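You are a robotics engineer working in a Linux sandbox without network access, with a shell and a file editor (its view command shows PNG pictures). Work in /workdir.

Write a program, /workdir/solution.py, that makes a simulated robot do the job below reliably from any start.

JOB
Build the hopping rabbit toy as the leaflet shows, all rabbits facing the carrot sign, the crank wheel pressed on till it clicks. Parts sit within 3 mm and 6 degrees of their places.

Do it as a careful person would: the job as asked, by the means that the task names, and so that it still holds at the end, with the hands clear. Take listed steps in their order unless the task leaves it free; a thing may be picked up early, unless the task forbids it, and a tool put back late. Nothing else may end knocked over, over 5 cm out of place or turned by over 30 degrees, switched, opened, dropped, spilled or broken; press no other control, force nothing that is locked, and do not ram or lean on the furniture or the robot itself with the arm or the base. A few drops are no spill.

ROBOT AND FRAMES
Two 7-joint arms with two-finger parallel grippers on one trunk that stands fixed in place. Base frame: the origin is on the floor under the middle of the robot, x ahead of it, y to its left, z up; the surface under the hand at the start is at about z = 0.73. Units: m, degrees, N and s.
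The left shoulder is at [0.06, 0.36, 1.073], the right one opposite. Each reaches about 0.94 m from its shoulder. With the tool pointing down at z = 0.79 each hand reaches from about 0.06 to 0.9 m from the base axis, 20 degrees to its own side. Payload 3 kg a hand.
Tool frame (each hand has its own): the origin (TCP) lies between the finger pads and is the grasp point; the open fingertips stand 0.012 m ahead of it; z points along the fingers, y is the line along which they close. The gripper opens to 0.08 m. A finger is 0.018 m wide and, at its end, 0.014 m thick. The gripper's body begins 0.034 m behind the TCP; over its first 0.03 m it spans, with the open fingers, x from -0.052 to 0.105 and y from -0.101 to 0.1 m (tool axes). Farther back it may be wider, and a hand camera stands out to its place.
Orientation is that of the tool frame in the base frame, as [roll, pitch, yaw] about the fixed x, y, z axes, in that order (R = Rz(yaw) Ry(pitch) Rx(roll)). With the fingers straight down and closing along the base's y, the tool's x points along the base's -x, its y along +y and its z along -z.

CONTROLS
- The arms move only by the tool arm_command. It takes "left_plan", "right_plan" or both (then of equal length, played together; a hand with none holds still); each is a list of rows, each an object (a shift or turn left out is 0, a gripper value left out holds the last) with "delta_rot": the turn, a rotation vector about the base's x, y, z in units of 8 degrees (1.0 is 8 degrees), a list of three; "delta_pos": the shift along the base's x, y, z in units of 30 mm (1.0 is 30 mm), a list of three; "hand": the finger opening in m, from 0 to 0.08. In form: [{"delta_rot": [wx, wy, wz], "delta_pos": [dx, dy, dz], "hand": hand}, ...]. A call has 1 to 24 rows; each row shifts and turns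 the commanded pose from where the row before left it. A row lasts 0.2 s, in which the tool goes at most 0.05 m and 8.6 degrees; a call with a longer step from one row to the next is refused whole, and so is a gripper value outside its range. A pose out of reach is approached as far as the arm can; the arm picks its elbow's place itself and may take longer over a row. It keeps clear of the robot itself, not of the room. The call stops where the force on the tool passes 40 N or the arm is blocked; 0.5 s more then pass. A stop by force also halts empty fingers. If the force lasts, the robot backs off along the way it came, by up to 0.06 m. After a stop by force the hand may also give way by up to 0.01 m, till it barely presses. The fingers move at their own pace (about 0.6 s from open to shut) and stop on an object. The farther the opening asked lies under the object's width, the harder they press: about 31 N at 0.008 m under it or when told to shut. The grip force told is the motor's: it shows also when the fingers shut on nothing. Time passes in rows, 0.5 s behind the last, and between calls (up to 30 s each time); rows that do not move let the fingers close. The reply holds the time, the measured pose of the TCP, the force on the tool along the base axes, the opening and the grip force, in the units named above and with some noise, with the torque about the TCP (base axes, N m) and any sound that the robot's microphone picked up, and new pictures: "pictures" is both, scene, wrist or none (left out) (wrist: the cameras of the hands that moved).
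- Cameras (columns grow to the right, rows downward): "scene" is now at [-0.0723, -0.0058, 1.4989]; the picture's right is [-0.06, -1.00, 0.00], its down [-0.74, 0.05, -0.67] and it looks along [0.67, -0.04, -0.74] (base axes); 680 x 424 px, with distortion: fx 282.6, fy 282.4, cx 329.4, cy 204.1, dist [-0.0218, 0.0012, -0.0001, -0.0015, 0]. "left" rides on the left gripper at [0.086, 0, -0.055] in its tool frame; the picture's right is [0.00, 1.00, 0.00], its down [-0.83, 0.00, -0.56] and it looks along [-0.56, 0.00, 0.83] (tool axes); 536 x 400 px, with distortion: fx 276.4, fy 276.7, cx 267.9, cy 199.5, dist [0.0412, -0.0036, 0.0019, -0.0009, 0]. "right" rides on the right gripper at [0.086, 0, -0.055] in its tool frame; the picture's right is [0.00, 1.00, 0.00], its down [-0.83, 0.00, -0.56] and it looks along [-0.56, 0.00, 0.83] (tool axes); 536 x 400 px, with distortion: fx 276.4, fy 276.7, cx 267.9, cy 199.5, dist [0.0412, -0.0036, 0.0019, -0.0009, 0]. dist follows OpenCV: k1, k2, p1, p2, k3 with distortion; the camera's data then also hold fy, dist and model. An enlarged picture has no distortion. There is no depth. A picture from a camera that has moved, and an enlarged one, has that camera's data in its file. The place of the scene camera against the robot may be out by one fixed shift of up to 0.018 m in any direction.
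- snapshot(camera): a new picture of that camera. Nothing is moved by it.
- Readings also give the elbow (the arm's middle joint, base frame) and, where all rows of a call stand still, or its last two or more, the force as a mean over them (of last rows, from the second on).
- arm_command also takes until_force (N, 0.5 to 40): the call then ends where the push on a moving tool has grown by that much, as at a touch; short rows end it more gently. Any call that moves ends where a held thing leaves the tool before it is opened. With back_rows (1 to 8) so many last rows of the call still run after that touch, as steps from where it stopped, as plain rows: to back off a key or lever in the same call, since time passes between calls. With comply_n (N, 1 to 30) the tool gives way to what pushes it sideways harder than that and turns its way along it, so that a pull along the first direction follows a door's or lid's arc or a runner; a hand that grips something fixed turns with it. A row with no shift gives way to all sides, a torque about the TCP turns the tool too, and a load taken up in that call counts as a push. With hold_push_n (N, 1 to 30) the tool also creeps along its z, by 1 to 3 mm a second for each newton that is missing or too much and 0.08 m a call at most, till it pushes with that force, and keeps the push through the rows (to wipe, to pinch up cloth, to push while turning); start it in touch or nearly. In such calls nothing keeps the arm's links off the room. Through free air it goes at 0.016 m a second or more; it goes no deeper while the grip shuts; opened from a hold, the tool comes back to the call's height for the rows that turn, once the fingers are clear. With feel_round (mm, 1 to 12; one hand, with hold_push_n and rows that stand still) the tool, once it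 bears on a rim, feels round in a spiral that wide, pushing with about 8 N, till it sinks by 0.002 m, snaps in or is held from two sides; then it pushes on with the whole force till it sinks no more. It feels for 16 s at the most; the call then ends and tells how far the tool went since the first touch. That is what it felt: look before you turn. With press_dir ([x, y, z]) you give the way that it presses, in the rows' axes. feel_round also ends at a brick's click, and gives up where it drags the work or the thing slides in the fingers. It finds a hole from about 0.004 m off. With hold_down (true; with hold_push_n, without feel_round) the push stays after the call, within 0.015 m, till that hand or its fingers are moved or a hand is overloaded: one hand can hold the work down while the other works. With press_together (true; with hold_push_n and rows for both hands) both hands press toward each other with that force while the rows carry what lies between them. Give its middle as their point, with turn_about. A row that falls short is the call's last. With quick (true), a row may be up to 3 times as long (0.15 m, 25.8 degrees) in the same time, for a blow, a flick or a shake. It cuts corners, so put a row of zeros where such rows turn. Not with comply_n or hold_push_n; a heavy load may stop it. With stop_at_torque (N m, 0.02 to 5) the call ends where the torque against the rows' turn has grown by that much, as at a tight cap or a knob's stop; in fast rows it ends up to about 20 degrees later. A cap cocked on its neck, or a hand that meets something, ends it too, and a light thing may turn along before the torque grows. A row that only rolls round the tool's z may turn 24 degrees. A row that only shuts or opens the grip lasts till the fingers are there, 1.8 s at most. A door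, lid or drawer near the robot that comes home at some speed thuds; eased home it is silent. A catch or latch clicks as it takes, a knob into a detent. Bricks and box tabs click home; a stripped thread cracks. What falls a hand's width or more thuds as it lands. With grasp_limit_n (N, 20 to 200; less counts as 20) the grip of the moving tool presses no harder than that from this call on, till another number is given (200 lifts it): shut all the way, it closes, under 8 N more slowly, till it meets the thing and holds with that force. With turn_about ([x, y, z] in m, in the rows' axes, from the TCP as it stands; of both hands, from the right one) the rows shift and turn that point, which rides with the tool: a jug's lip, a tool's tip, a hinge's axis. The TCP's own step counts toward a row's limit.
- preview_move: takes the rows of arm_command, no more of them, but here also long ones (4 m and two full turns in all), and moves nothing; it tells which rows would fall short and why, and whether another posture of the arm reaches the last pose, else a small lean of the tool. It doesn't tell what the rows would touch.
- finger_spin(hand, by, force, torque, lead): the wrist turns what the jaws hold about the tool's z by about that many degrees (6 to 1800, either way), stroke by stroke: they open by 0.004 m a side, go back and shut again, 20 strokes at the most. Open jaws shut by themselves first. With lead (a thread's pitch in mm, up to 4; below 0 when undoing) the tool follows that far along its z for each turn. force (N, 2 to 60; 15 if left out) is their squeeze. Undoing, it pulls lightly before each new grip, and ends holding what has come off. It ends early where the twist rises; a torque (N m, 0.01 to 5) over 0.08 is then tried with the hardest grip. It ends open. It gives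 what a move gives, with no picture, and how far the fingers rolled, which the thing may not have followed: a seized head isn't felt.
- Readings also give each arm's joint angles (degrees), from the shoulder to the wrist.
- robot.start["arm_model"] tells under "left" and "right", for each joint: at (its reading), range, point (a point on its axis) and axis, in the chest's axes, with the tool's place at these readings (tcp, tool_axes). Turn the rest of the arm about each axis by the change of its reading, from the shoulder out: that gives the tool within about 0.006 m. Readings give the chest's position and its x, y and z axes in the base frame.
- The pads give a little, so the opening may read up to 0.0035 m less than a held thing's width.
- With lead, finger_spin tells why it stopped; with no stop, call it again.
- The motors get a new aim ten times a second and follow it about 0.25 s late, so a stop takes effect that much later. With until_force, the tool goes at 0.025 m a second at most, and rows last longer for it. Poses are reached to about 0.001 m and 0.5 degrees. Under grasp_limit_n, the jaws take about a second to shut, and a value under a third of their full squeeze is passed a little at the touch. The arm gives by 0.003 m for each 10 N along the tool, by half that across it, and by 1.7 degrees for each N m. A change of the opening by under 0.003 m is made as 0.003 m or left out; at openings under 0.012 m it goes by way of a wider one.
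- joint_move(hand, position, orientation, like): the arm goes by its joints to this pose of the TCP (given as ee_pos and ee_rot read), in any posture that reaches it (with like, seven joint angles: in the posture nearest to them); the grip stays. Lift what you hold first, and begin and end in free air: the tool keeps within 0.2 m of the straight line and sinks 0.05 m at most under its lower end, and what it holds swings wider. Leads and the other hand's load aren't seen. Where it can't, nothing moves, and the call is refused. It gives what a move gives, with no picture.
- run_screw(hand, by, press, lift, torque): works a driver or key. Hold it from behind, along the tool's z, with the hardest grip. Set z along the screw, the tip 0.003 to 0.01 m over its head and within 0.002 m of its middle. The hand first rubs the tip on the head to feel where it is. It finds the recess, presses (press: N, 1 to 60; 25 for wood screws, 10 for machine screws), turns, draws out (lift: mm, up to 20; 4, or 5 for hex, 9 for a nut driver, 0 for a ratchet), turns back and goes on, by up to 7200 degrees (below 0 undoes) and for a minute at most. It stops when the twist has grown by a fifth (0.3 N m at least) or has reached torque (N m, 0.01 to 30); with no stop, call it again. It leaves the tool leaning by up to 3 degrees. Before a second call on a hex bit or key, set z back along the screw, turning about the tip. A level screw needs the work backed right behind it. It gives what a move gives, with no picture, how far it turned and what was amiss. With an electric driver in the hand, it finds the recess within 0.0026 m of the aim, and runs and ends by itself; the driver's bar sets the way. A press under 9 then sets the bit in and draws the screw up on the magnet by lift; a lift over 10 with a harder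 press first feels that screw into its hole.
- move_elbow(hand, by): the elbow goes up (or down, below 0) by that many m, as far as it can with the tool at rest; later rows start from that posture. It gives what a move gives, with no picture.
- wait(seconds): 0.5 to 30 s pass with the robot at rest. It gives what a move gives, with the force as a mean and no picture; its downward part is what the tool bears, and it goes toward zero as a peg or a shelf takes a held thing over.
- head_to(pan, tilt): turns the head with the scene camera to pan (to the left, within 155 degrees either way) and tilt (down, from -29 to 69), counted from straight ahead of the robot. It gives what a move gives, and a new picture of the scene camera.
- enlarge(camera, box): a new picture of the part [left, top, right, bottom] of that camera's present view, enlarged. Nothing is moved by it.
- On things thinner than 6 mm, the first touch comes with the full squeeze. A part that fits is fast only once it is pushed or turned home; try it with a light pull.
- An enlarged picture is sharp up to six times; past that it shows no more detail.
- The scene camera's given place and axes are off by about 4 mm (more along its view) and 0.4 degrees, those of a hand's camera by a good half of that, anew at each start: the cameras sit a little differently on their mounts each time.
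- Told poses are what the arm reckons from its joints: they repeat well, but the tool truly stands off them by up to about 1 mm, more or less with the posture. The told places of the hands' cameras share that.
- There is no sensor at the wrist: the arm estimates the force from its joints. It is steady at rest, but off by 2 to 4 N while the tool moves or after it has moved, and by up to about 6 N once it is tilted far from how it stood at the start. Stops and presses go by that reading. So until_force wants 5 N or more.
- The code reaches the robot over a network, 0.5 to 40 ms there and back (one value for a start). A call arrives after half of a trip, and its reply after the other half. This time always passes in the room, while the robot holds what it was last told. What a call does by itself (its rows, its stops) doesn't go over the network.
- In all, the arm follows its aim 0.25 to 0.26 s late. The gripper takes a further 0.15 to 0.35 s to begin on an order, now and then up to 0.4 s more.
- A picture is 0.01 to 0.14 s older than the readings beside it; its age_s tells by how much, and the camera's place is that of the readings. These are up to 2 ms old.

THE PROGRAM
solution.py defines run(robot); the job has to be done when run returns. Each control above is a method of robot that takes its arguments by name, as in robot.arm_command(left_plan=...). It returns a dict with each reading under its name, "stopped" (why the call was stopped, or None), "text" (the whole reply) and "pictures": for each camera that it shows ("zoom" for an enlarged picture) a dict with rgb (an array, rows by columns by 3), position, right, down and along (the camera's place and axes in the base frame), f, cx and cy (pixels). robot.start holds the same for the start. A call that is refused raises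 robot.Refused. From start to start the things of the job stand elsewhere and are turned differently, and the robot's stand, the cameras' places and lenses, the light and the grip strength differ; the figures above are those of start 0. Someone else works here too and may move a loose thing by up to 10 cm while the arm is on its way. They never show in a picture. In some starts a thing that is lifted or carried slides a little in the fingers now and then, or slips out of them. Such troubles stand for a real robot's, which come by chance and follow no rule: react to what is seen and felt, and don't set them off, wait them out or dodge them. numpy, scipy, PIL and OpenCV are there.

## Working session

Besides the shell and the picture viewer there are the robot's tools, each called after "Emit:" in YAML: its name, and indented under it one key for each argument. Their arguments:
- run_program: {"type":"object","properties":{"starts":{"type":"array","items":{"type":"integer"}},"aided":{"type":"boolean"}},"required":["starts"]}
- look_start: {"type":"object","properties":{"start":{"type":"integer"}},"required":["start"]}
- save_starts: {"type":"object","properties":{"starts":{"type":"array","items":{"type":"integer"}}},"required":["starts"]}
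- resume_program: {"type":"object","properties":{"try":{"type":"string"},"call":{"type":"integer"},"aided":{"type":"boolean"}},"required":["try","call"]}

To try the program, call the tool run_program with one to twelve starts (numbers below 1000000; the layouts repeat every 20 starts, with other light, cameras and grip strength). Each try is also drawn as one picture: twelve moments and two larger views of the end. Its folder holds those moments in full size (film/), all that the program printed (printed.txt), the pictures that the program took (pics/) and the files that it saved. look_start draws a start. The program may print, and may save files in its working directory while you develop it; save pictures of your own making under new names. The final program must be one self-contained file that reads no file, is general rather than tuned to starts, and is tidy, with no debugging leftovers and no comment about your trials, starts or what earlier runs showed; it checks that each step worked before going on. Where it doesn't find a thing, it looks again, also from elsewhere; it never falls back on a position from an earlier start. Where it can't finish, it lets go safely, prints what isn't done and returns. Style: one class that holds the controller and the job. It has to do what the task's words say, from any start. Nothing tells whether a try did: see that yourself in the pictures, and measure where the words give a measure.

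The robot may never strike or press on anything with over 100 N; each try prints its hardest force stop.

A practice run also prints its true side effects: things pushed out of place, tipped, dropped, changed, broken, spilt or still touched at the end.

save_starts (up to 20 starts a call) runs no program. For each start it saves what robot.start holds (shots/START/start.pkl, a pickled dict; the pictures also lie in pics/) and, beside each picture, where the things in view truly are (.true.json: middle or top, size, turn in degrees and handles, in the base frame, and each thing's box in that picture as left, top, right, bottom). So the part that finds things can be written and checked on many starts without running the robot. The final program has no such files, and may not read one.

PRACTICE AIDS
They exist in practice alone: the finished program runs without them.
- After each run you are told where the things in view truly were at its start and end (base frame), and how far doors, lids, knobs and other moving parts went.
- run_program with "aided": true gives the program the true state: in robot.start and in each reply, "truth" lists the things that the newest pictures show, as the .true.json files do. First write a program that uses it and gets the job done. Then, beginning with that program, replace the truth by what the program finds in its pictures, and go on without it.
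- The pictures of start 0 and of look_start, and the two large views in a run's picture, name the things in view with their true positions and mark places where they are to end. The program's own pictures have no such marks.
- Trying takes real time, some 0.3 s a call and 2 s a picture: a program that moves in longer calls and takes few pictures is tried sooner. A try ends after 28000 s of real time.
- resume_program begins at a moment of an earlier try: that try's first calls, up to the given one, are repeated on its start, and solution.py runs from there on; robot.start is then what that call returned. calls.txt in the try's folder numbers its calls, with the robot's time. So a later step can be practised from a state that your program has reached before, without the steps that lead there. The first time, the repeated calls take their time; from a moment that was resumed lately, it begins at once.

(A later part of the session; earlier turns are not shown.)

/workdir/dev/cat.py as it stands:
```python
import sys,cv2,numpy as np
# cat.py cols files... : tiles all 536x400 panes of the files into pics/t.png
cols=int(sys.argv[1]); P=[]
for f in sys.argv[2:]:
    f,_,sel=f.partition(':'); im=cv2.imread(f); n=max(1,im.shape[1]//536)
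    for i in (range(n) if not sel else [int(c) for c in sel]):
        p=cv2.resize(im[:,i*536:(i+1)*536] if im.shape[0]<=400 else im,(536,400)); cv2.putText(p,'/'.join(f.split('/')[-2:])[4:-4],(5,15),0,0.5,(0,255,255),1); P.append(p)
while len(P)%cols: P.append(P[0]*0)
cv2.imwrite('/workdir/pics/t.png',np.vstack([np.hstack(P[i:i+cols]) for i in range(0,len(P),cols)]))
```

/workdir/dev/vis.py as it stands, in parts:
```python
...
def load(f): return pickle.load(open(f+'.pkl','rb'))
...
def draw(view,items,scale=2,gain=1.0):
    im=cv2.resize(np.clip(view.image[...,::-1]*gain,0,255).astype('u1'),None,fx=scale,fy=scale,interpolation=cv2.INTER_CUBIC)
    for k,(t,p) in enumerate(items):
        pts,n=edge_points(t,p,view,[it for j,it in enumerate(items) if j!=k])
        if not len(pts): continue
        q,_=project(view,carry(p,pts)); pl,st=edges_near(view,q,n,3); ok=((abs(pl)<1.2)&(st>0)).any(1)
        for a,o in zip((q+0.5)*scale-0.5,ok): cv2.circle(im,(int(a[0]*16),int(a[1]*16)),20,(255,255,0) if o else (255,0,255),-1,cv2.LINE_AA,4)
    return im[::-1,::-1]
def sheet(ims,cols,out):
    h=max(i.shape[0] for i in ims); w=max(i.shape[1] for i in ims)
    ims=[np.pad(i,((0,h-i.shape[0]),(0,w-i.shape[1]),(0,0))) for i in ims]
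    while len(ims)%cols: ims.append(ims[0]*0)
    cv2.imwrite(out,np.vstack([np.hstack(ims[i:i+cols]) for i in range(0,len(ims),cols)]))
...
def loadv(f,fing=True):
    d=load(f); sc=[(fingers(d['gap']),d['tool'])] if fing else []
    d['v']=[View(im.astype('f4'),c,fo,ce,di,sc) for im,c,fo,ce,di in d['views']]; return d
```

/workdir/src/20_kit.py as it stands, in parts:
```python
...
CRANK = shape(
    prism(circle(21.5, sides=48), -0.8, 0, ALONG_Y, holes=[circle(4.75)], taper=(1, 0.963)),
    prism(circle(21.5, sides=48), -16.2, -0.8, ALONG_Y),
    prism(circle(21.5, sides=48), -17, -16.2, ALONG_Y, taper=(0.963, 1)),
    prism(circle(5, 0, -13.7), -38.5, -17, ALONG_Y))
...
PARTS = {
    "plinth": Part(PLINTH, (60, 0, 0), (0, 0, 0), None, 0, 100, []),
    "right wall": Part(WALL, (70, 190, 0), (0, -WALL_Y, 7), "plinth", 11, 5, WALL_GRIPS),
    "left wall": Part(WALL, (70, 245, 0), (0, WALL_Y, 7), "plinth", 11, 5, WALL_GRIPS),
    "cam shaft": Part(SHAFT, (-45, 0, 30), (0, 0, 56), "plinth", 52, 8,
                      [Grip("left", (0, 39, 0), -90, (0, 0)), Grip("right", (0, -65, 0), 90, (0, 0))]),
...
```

```bash
cd /workdir && dev/lg 015_start0
```

```text
== crank wheel call 72 t 0
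 grip crank wheel right lean 0 0
 move c73 t76 l err [-0.1 -0.4 0.3] F [1.3, -1.5, -1.1] gap 23.4 
 move c74 t81 r err [1.1 -0.4 -0.1] F [1.1, 1.4, -1.1] gap 65.1 
 v020 c76 crank wheel +0 moved [1.29 2.4 1.73 0.31 0.01 0.03] match (0.89, 572) true [-0.5 2.9 1.]
 move c77 t83 r err [-0.2 -0.4 0.5] F [-2.0, -2.3, -0.6] gap 65.1 
 v021 c79 crank wheel +0 moved [-0.07 -0.05 -0.77 0.15 -0.02 -0.] match (0.9, 736) true [-0.5 2.8 0.2]
 move c80 t85 r err [0.1 0.4 -0.8] F [-2.0, -2.2, 0.7] gap 65.1 
 move c82 t88 r err [-0.1 0.2 -0.3] F [-2.5, -0.7, -1.5] gap 42.7 seat [10.26 -76.1 -5.87 0.19 0.54 0.21]
 move c83 t90 r err [-0. 0.5 -0.] F [-0.9, 1.2, -0.1] gap 42.7 seat [-0.07 -44.57 -0.1 -0.31 -0.06 0.21]
 move c84 t96 l err [1.1 -0.2 -0.4] F [1.6, -1.5, -2.0] gap 0.0 
 v022 c86 plinth +3 moved [-0.55 7.45 -1.06 0.12 0.62 0.48] match (0.92, 424) true [-1. 0.8 -1.6]
 move c87 t98 l err [-0.1 0.2 -0.1] F [1.1, -0.7, -2.2] gap 0.0 
 v024 c91 crank wheel +0 HELD moved [0.03 -0.76 0.93 0.62 0.01 -0.15] match (0.88, 524) true [-0.9 2.8 0.4]
 v024 c91 plinth +3 moved [0.1 -0.53 2.02 0.17 -0.08 -0.86] match (0.63, 429) true [-0.9 0.3 0.4]
 v024 c91 cam shaft +0 moved [0.33 0.91 -0.2 0.02 -0.04 0.07] match (0.79, 137) true [0.2 1.4 0.1]
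 move c92 t100 r err [0.5 -0.1 -0.] F [-1.0, 0.6, -1.9] gap 42.7 seat [0.49 -19.06 -0.01 0.09 -0.06 -0.14]
 v025 c94 crank wheel +0 HELD moved [0.03 -0.23 -0.13 -0.17 -0. -0.05] match (0.8, 99) true [-0.6 2.9 -0.]
 v025 c94 plinth +3 moved [-0.86 0.07 0.48 0.11 0.13 0.45] match (0.72, 821) true [-1.7 0.3 0.9]
 v025 c94 cam shaft +0 moved [-0.03 -0.06 -0.09 -0.01 -0.04 0.] match (0.96, 272) true [-0.5 1.3 0.5]
 move c95 t102 r err [-0.7 0. -0.1] F [-1.4, 1.6, -0.3] gap 42.7 seat [-0.63 -15.97 -0.02 0.32 -0.24 -0.15]
14.0 [-0.43 -14.47 -0.45 0.22 -0.24 -0.15] [-0.1, 1.6, -0.5] [0.9, -0.7, -2.2] [1.85 -0.44 1.44] 42.7
12.5 [-0.24 -12.97 -0.16 0.22 -0.24 -0.15] [-1.0, 2.3, -2.1] [0.9, -0.7, -2.2] [1.85 -0.44 1.44] 42.7
11.0 [0.06 -11.67 -0.17 0.22 -0.24 -0.15] [-0.9, 2.4, -1.6] [1.0, -0.6, -2.3] [1.85 -0.44 1.44] 42.7
9.5 [-0.04 -10.37 -0.26 0.32 -0.24 -0.15] [-0.3, 1.3, -1.7] [1.0, -0.6, -2.2] [1.85 -0.44 1.44] 42.7
8.0 [0.16 -8.07 -0.07 0.32 -0.24 -0.15] [-0.4, -0.6, -1.5] [1.1, -0.8, -2.2] [1.77 -0.44 1.51] 42.7
6.5 [-0.14 -6.97 0.02 0.32 -0.24 -0.15] [-0.3, -0.7, -0.8] [1.3, -0.7, -2.5] [1.92 -0.44 1.38] 42.7
5.0 [0.06 -5.36 0.4 0.32 -0.24 -0.15] [-0.5, 0.2, -0.7] [1.3, -1.0, -2.4] [1.77 -0.44 1.51] 42.7
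3.5 [0.15 -4.36 0.3 0.32 -0.24 -0.15] [0.7, 1.3, -2.5] [1.3, -1.0, -2.5] [1.85 -0.44 1.44] 42.7
2.0 [-0.15 -2.06 0.48 0.32 -0.24 -0.15] [-1.6, 2.9, -1.5] [1.3, -1.0, -2.3] [1.85 -0.44 1.44] 42.7
0.5 [-0.05 -1.06 0.37 0.32 -0.24 -0.15] [-1.4, 2.5, 0.2] [1.4, -1.0, -2.4] [1.85 -0.44 1.44] 42.7
-1.0 [0.35 0.74 0.46 0.32 -0.24 -0.15] [-0.8, -0.3, 1.9] [1.4, -0.7, -2.5] [1.92 -0.44 1.38] 42.7
-2.5 [-0.55 1.64 0.45 0.32 -0.24 -0.15] [0.2, -0.4, 0.7] [1.4, -0.8, -2.4] [1.85 -0.44 1.44] 42.7
-4.0 [-0.55 3.14 0.54 0.32 -0.24 -0.15] [0.2, 0.9, 0.6] [1.4, -1.0, -2.3] [1.77 -0.44 1.51] 42.7
-5.5 [0.17 4.44 0.43 0.32 -0.24 -0.25] [-1.0, -2.0, 1.9] [1.3, -0.2, -2.7] [1.99 -0.44 1.46] 42.7
-7.0 [-0.24 5.44 0.52 0.32 -0.24 -0.25] [0.1, -2.1, 2.5] [1.3, -0.1, -2.7] [1.99 -0.44 1.46] 42.7
-8.5 [0.16 6.64 0.43 0.42 -0.24 -0.25] [-0.9, -1.8, 0.9] [1.7, -0.2, -2.3] [1.92 -0.44 1.38] 42.7
clock: 119.9
left_ee_pos: [0.6742, 0.0852, 0.8059]
left_ee_rot: [179.9, 40.1, 90.3]
left_force: [1.7, -0.2, -2.3]
left_mean force: [1.63, 0.01, -2.35]
left_torque: [-0.12, 0.13, 0.03]
left_finger_gap: 0.0
left_grip_force: 23.7
left_joint angles: [10.8, 42.1, 8.7, 101.9, 58.4, 38.7, -120.8]
left_elbow: [0.3249, 0.2959, 1.2529]
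right_ee_pos: [0.6745, -0.1571, 0.8088]
right_ee_rot: [179.9, -0.4, 89.9]
right_force: [-0.9, -1.8, 0.9]
right_mean force: [-0.98, -1.97, 1.1]
right_torque: [-0.14, -0.06, 0.05]
right_finger_gap: 0.0427
right_grip_force: 31.5
right_joint angles: [15.3, 38.2, 3.1, 104.5, -2.6, 37.2, 110.0]
right_elbow: [0.3099, -0.2868, 1.2701]
right joints allow a turn about the tool's z of: [40.0, -350.0]
chest position: [0.0, 0.0, 1.0731]
chest axes: [[1.0, 0.0, 0.0001], [0.0, 1.0, 0.0], [-0.0001, 0.0, 1.0]]
head pan, tilt: [-3.6, 47.8]
 move c115 t123 r err [0.1 0.1 0.1] F [-0.6, 2.0, -0.8] gap 58.8 
 v027 c117 crank wheel +0 moved [0. 0. 0. 0. 0. 0.] match None true [-1.5 9.7 -0.3]
<run_path>.Setback: the crank wheel is not where it should be
```

```bash
cd /workdir && cat > dev/vv.py <<'EOF'
# vv.py run k[:i] ... -> writes raw views as jpgs and tiles them
import sys,pickle,cv2,numpy as np
P=[]
for a in sys.argv[3:]:
    k,_,sel=a.partition(':'); d=pickle.load(open('/workdir/runs/%s/v%03d.pkl'%(sys.argv[2],int(k)),'rb'))
    for i in (range(len(d['views'])) if not sel else map(int,sel)):
        p=cv2.resize(d['views'][i][0][::-1,::-1,::-1],(536,400)); cv2.putText(p,'v%s.%d'%(k,i),(5,15),0,0.5,(0,255,255),1); P.append(p)
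cols=int(sys.argv[1])
while len(P)%cols: P.append(P[0]*0)
cv2.imwrite('/workdir/pics/t.png',np.vstack([np.hstack(P[i:i+cols]) for i in range(0,len(P),cols)]))
EOF
python dev/vv.py 3 015_start0 22:0 23 26 27; cp pics/t.png pics/t2.png; R=runs/015_start0; python dev/cat.py 3 $R/m021*:1 $R/m024_crank* $R/m024_plinth*:0 $R/m025_crank*:1 $R/m025_cam*:1
```

```text
[ WARN:0@0.011] global loadsave.cpp:275 findDecoder imread_('runs/015_start0/m021*'): can't open/read file: check file path/integrity
Traceback (most recent call last):
  File "/workdir/dev/cat.py", line 5, in <module>
    f,_,sel=f.partition(':'); im=cv2.imread(f); n=max(1,im.shape[1]//536)
                                                        ^^^^^^^^
AttributeError: 'NoneType' object has no attribute 'shape'
```

View /workdir/pics/t2.png

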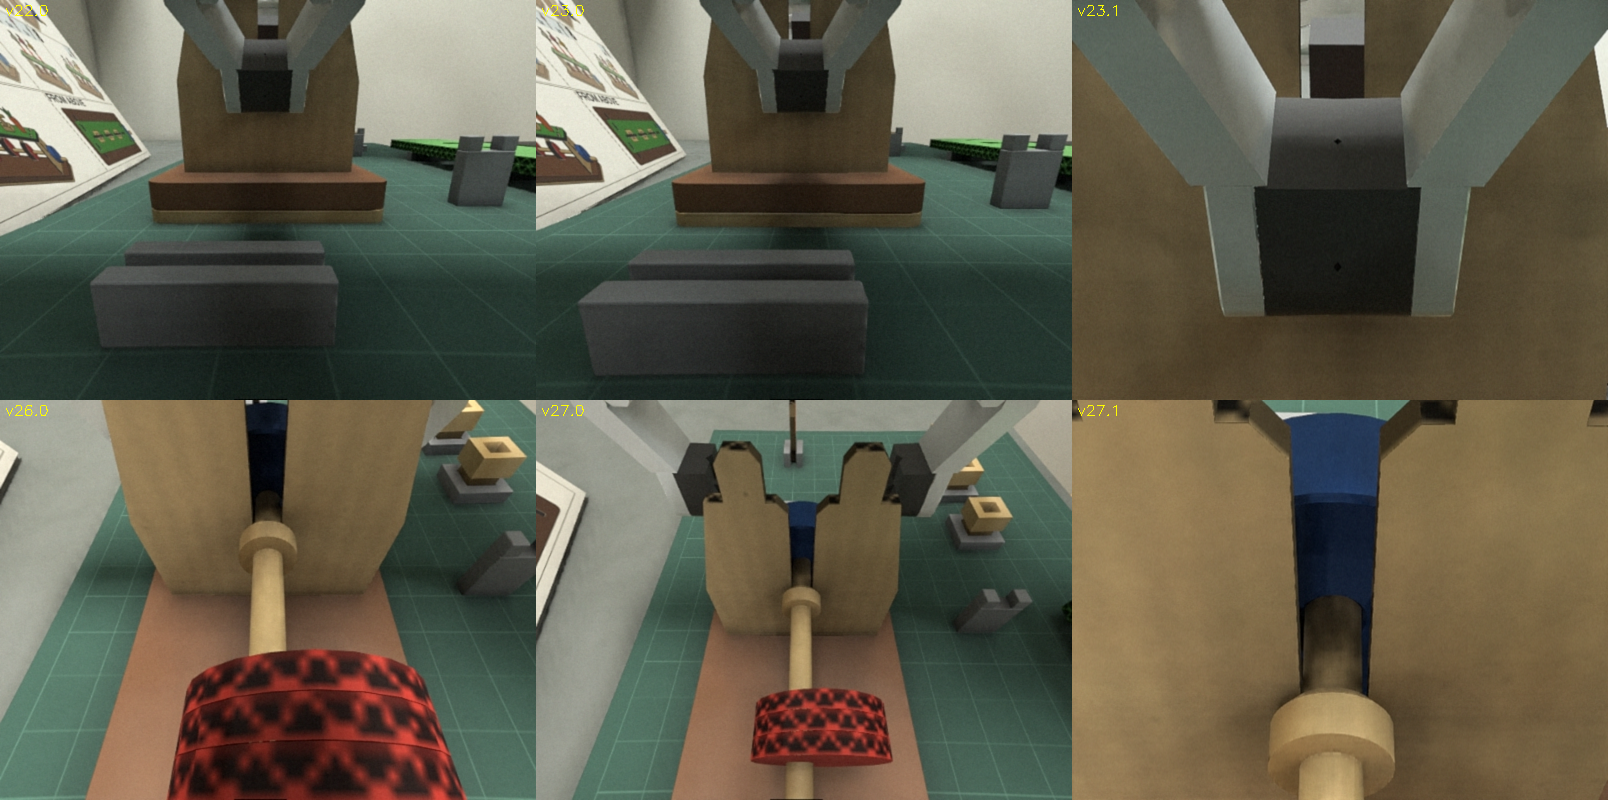

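View /workdir/pics/t.png

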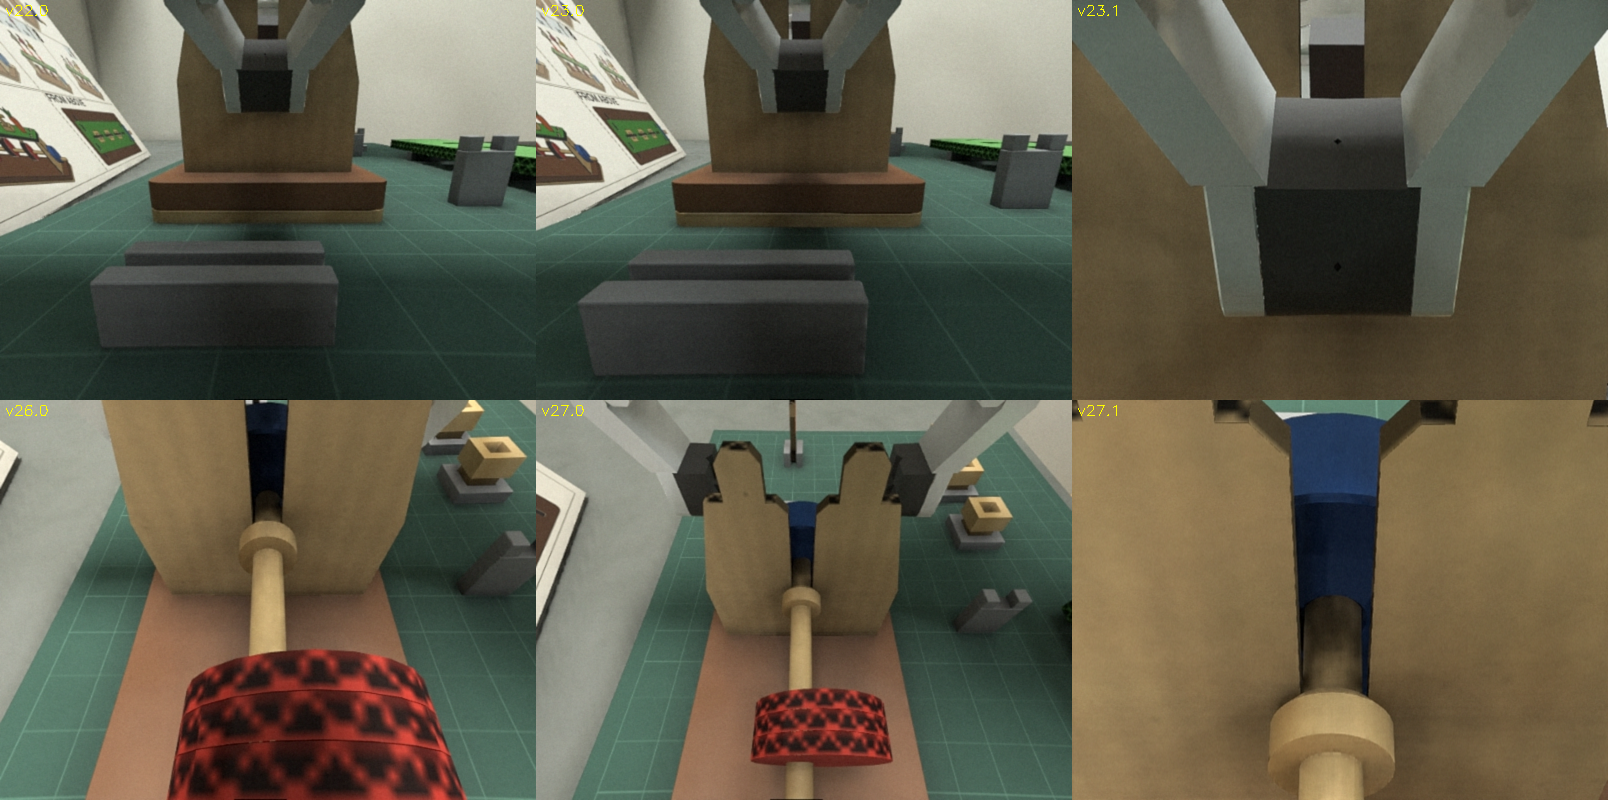

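```bash
cd /workdir && cat > dev/t4.py <<'EOF'
exec(open('dev/vis.py').read())
ims=[]
for k in (20,21,24,25,26,27):
    d=loadv('runs/015_start0/v%03d'%k); T=d['tool']
    print(k,T[:3,3],[(t['name'][:7],t['centre']) for t in d['truth'] if t['name'] in('crank wheel','toy plinth','cam shaft')],d['at']['crank wheel'][:3,3])
    it=[(PARTS[n].shape,d['at'][n]) for n in ('right wall','cam shaft')]+[(CRANK,T@d['held']['right'][1] if d['held'] else d['at']['crank wheel'])]
    ims.append(draw(d['v'][0],it,1))
sheet(ims,3,'pics/t.png')
EOF
python dev/t4.py; ls runs/015_start0/film runs/015_start0/pics | head -60 | tr '\n' ' '
```

```text
20 [ 684.3 -251.7  820. ] [('cam sha', [0.675, -0.056, 0.804]), ('crank w', [0.685, -0.259, 0.772]), ('toy pli', [0.676, -0.05, 0.759])] [ 683.24 -239.3   771.42]
21 [ 684.3 -249.3  777.4] [('cam sha', [0.675, -0.048, 0.804]), ('crank w', [0.685, -0.259, 0.772]), ('toy pli', [0.676, -0.044, 0.759])] [ 684.53 -236.9   773.15]
24 [ 674.1 -217.2  809.3] [('cam sha', [0.675, -0.049, 0.804]), ('crank w', [0.675, -0.228, 0.806]), ('toy pli', [0.676, -0.042, 0.759])] [ 674.23 -205.22  805.54]
25 [ 674.5 -182.9  808. ] [('cam sha', [0.675, -0.049, 0.804]), ('crank w', [0.675, -0.194, 0.805]), ('toy pli', [0.676, -0.042, 0.759])] [ 674.15 -205.97  806.47]
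26 [ 674.5 -157.1  808.8] [('cam sha', [0.675, -0.042, 0.808]), ('crank w', [0.675, -0.168, 0.805]), ('toy pli', [0.676, -0.041, 0.759])] [ 674.66 -171.9   805.05]
27 [ 674.4 -155.6  847.8] [('cam sha', [0.676, -0.049, 0.804]), ('crank w', [0.676, -0.175, 0.806]), ('toy pli', [0.675, -0.041, 0.759])] [ 674.58 -146.07  805.97]
runs/015_start0/film: 00_70s.png 01_76s.png 02_81s.png 03_81s.png 04_86s.png 05_96s.png 06_102s.png 07_108s.png 08_114s.png 09_114s.png 10_120s.png 11_123s.png  runs/015_start0/pics: 084_left.json 084_left.png 090_right.json 090_right.png 091_zoom.json 091_zoom.png 093_right.json 093_right.png 094_zoom.json 094_zoom.png 102_left.json 102_left.png 103_zoom.json 103_zoom.png 105_left.json 105_left.png 106_zoom.json 106_zoom.png 107_right.json 107_right.png 108_zoom.json 108_zoom.png 110_right.json 110_right.png 111_zoom.json 111_zoom.png 132_scene.json 132_scene.png 133_right.json 133_right.png 136_right.json 136_right.png 137_zoom.json 137_zoom.png 
```

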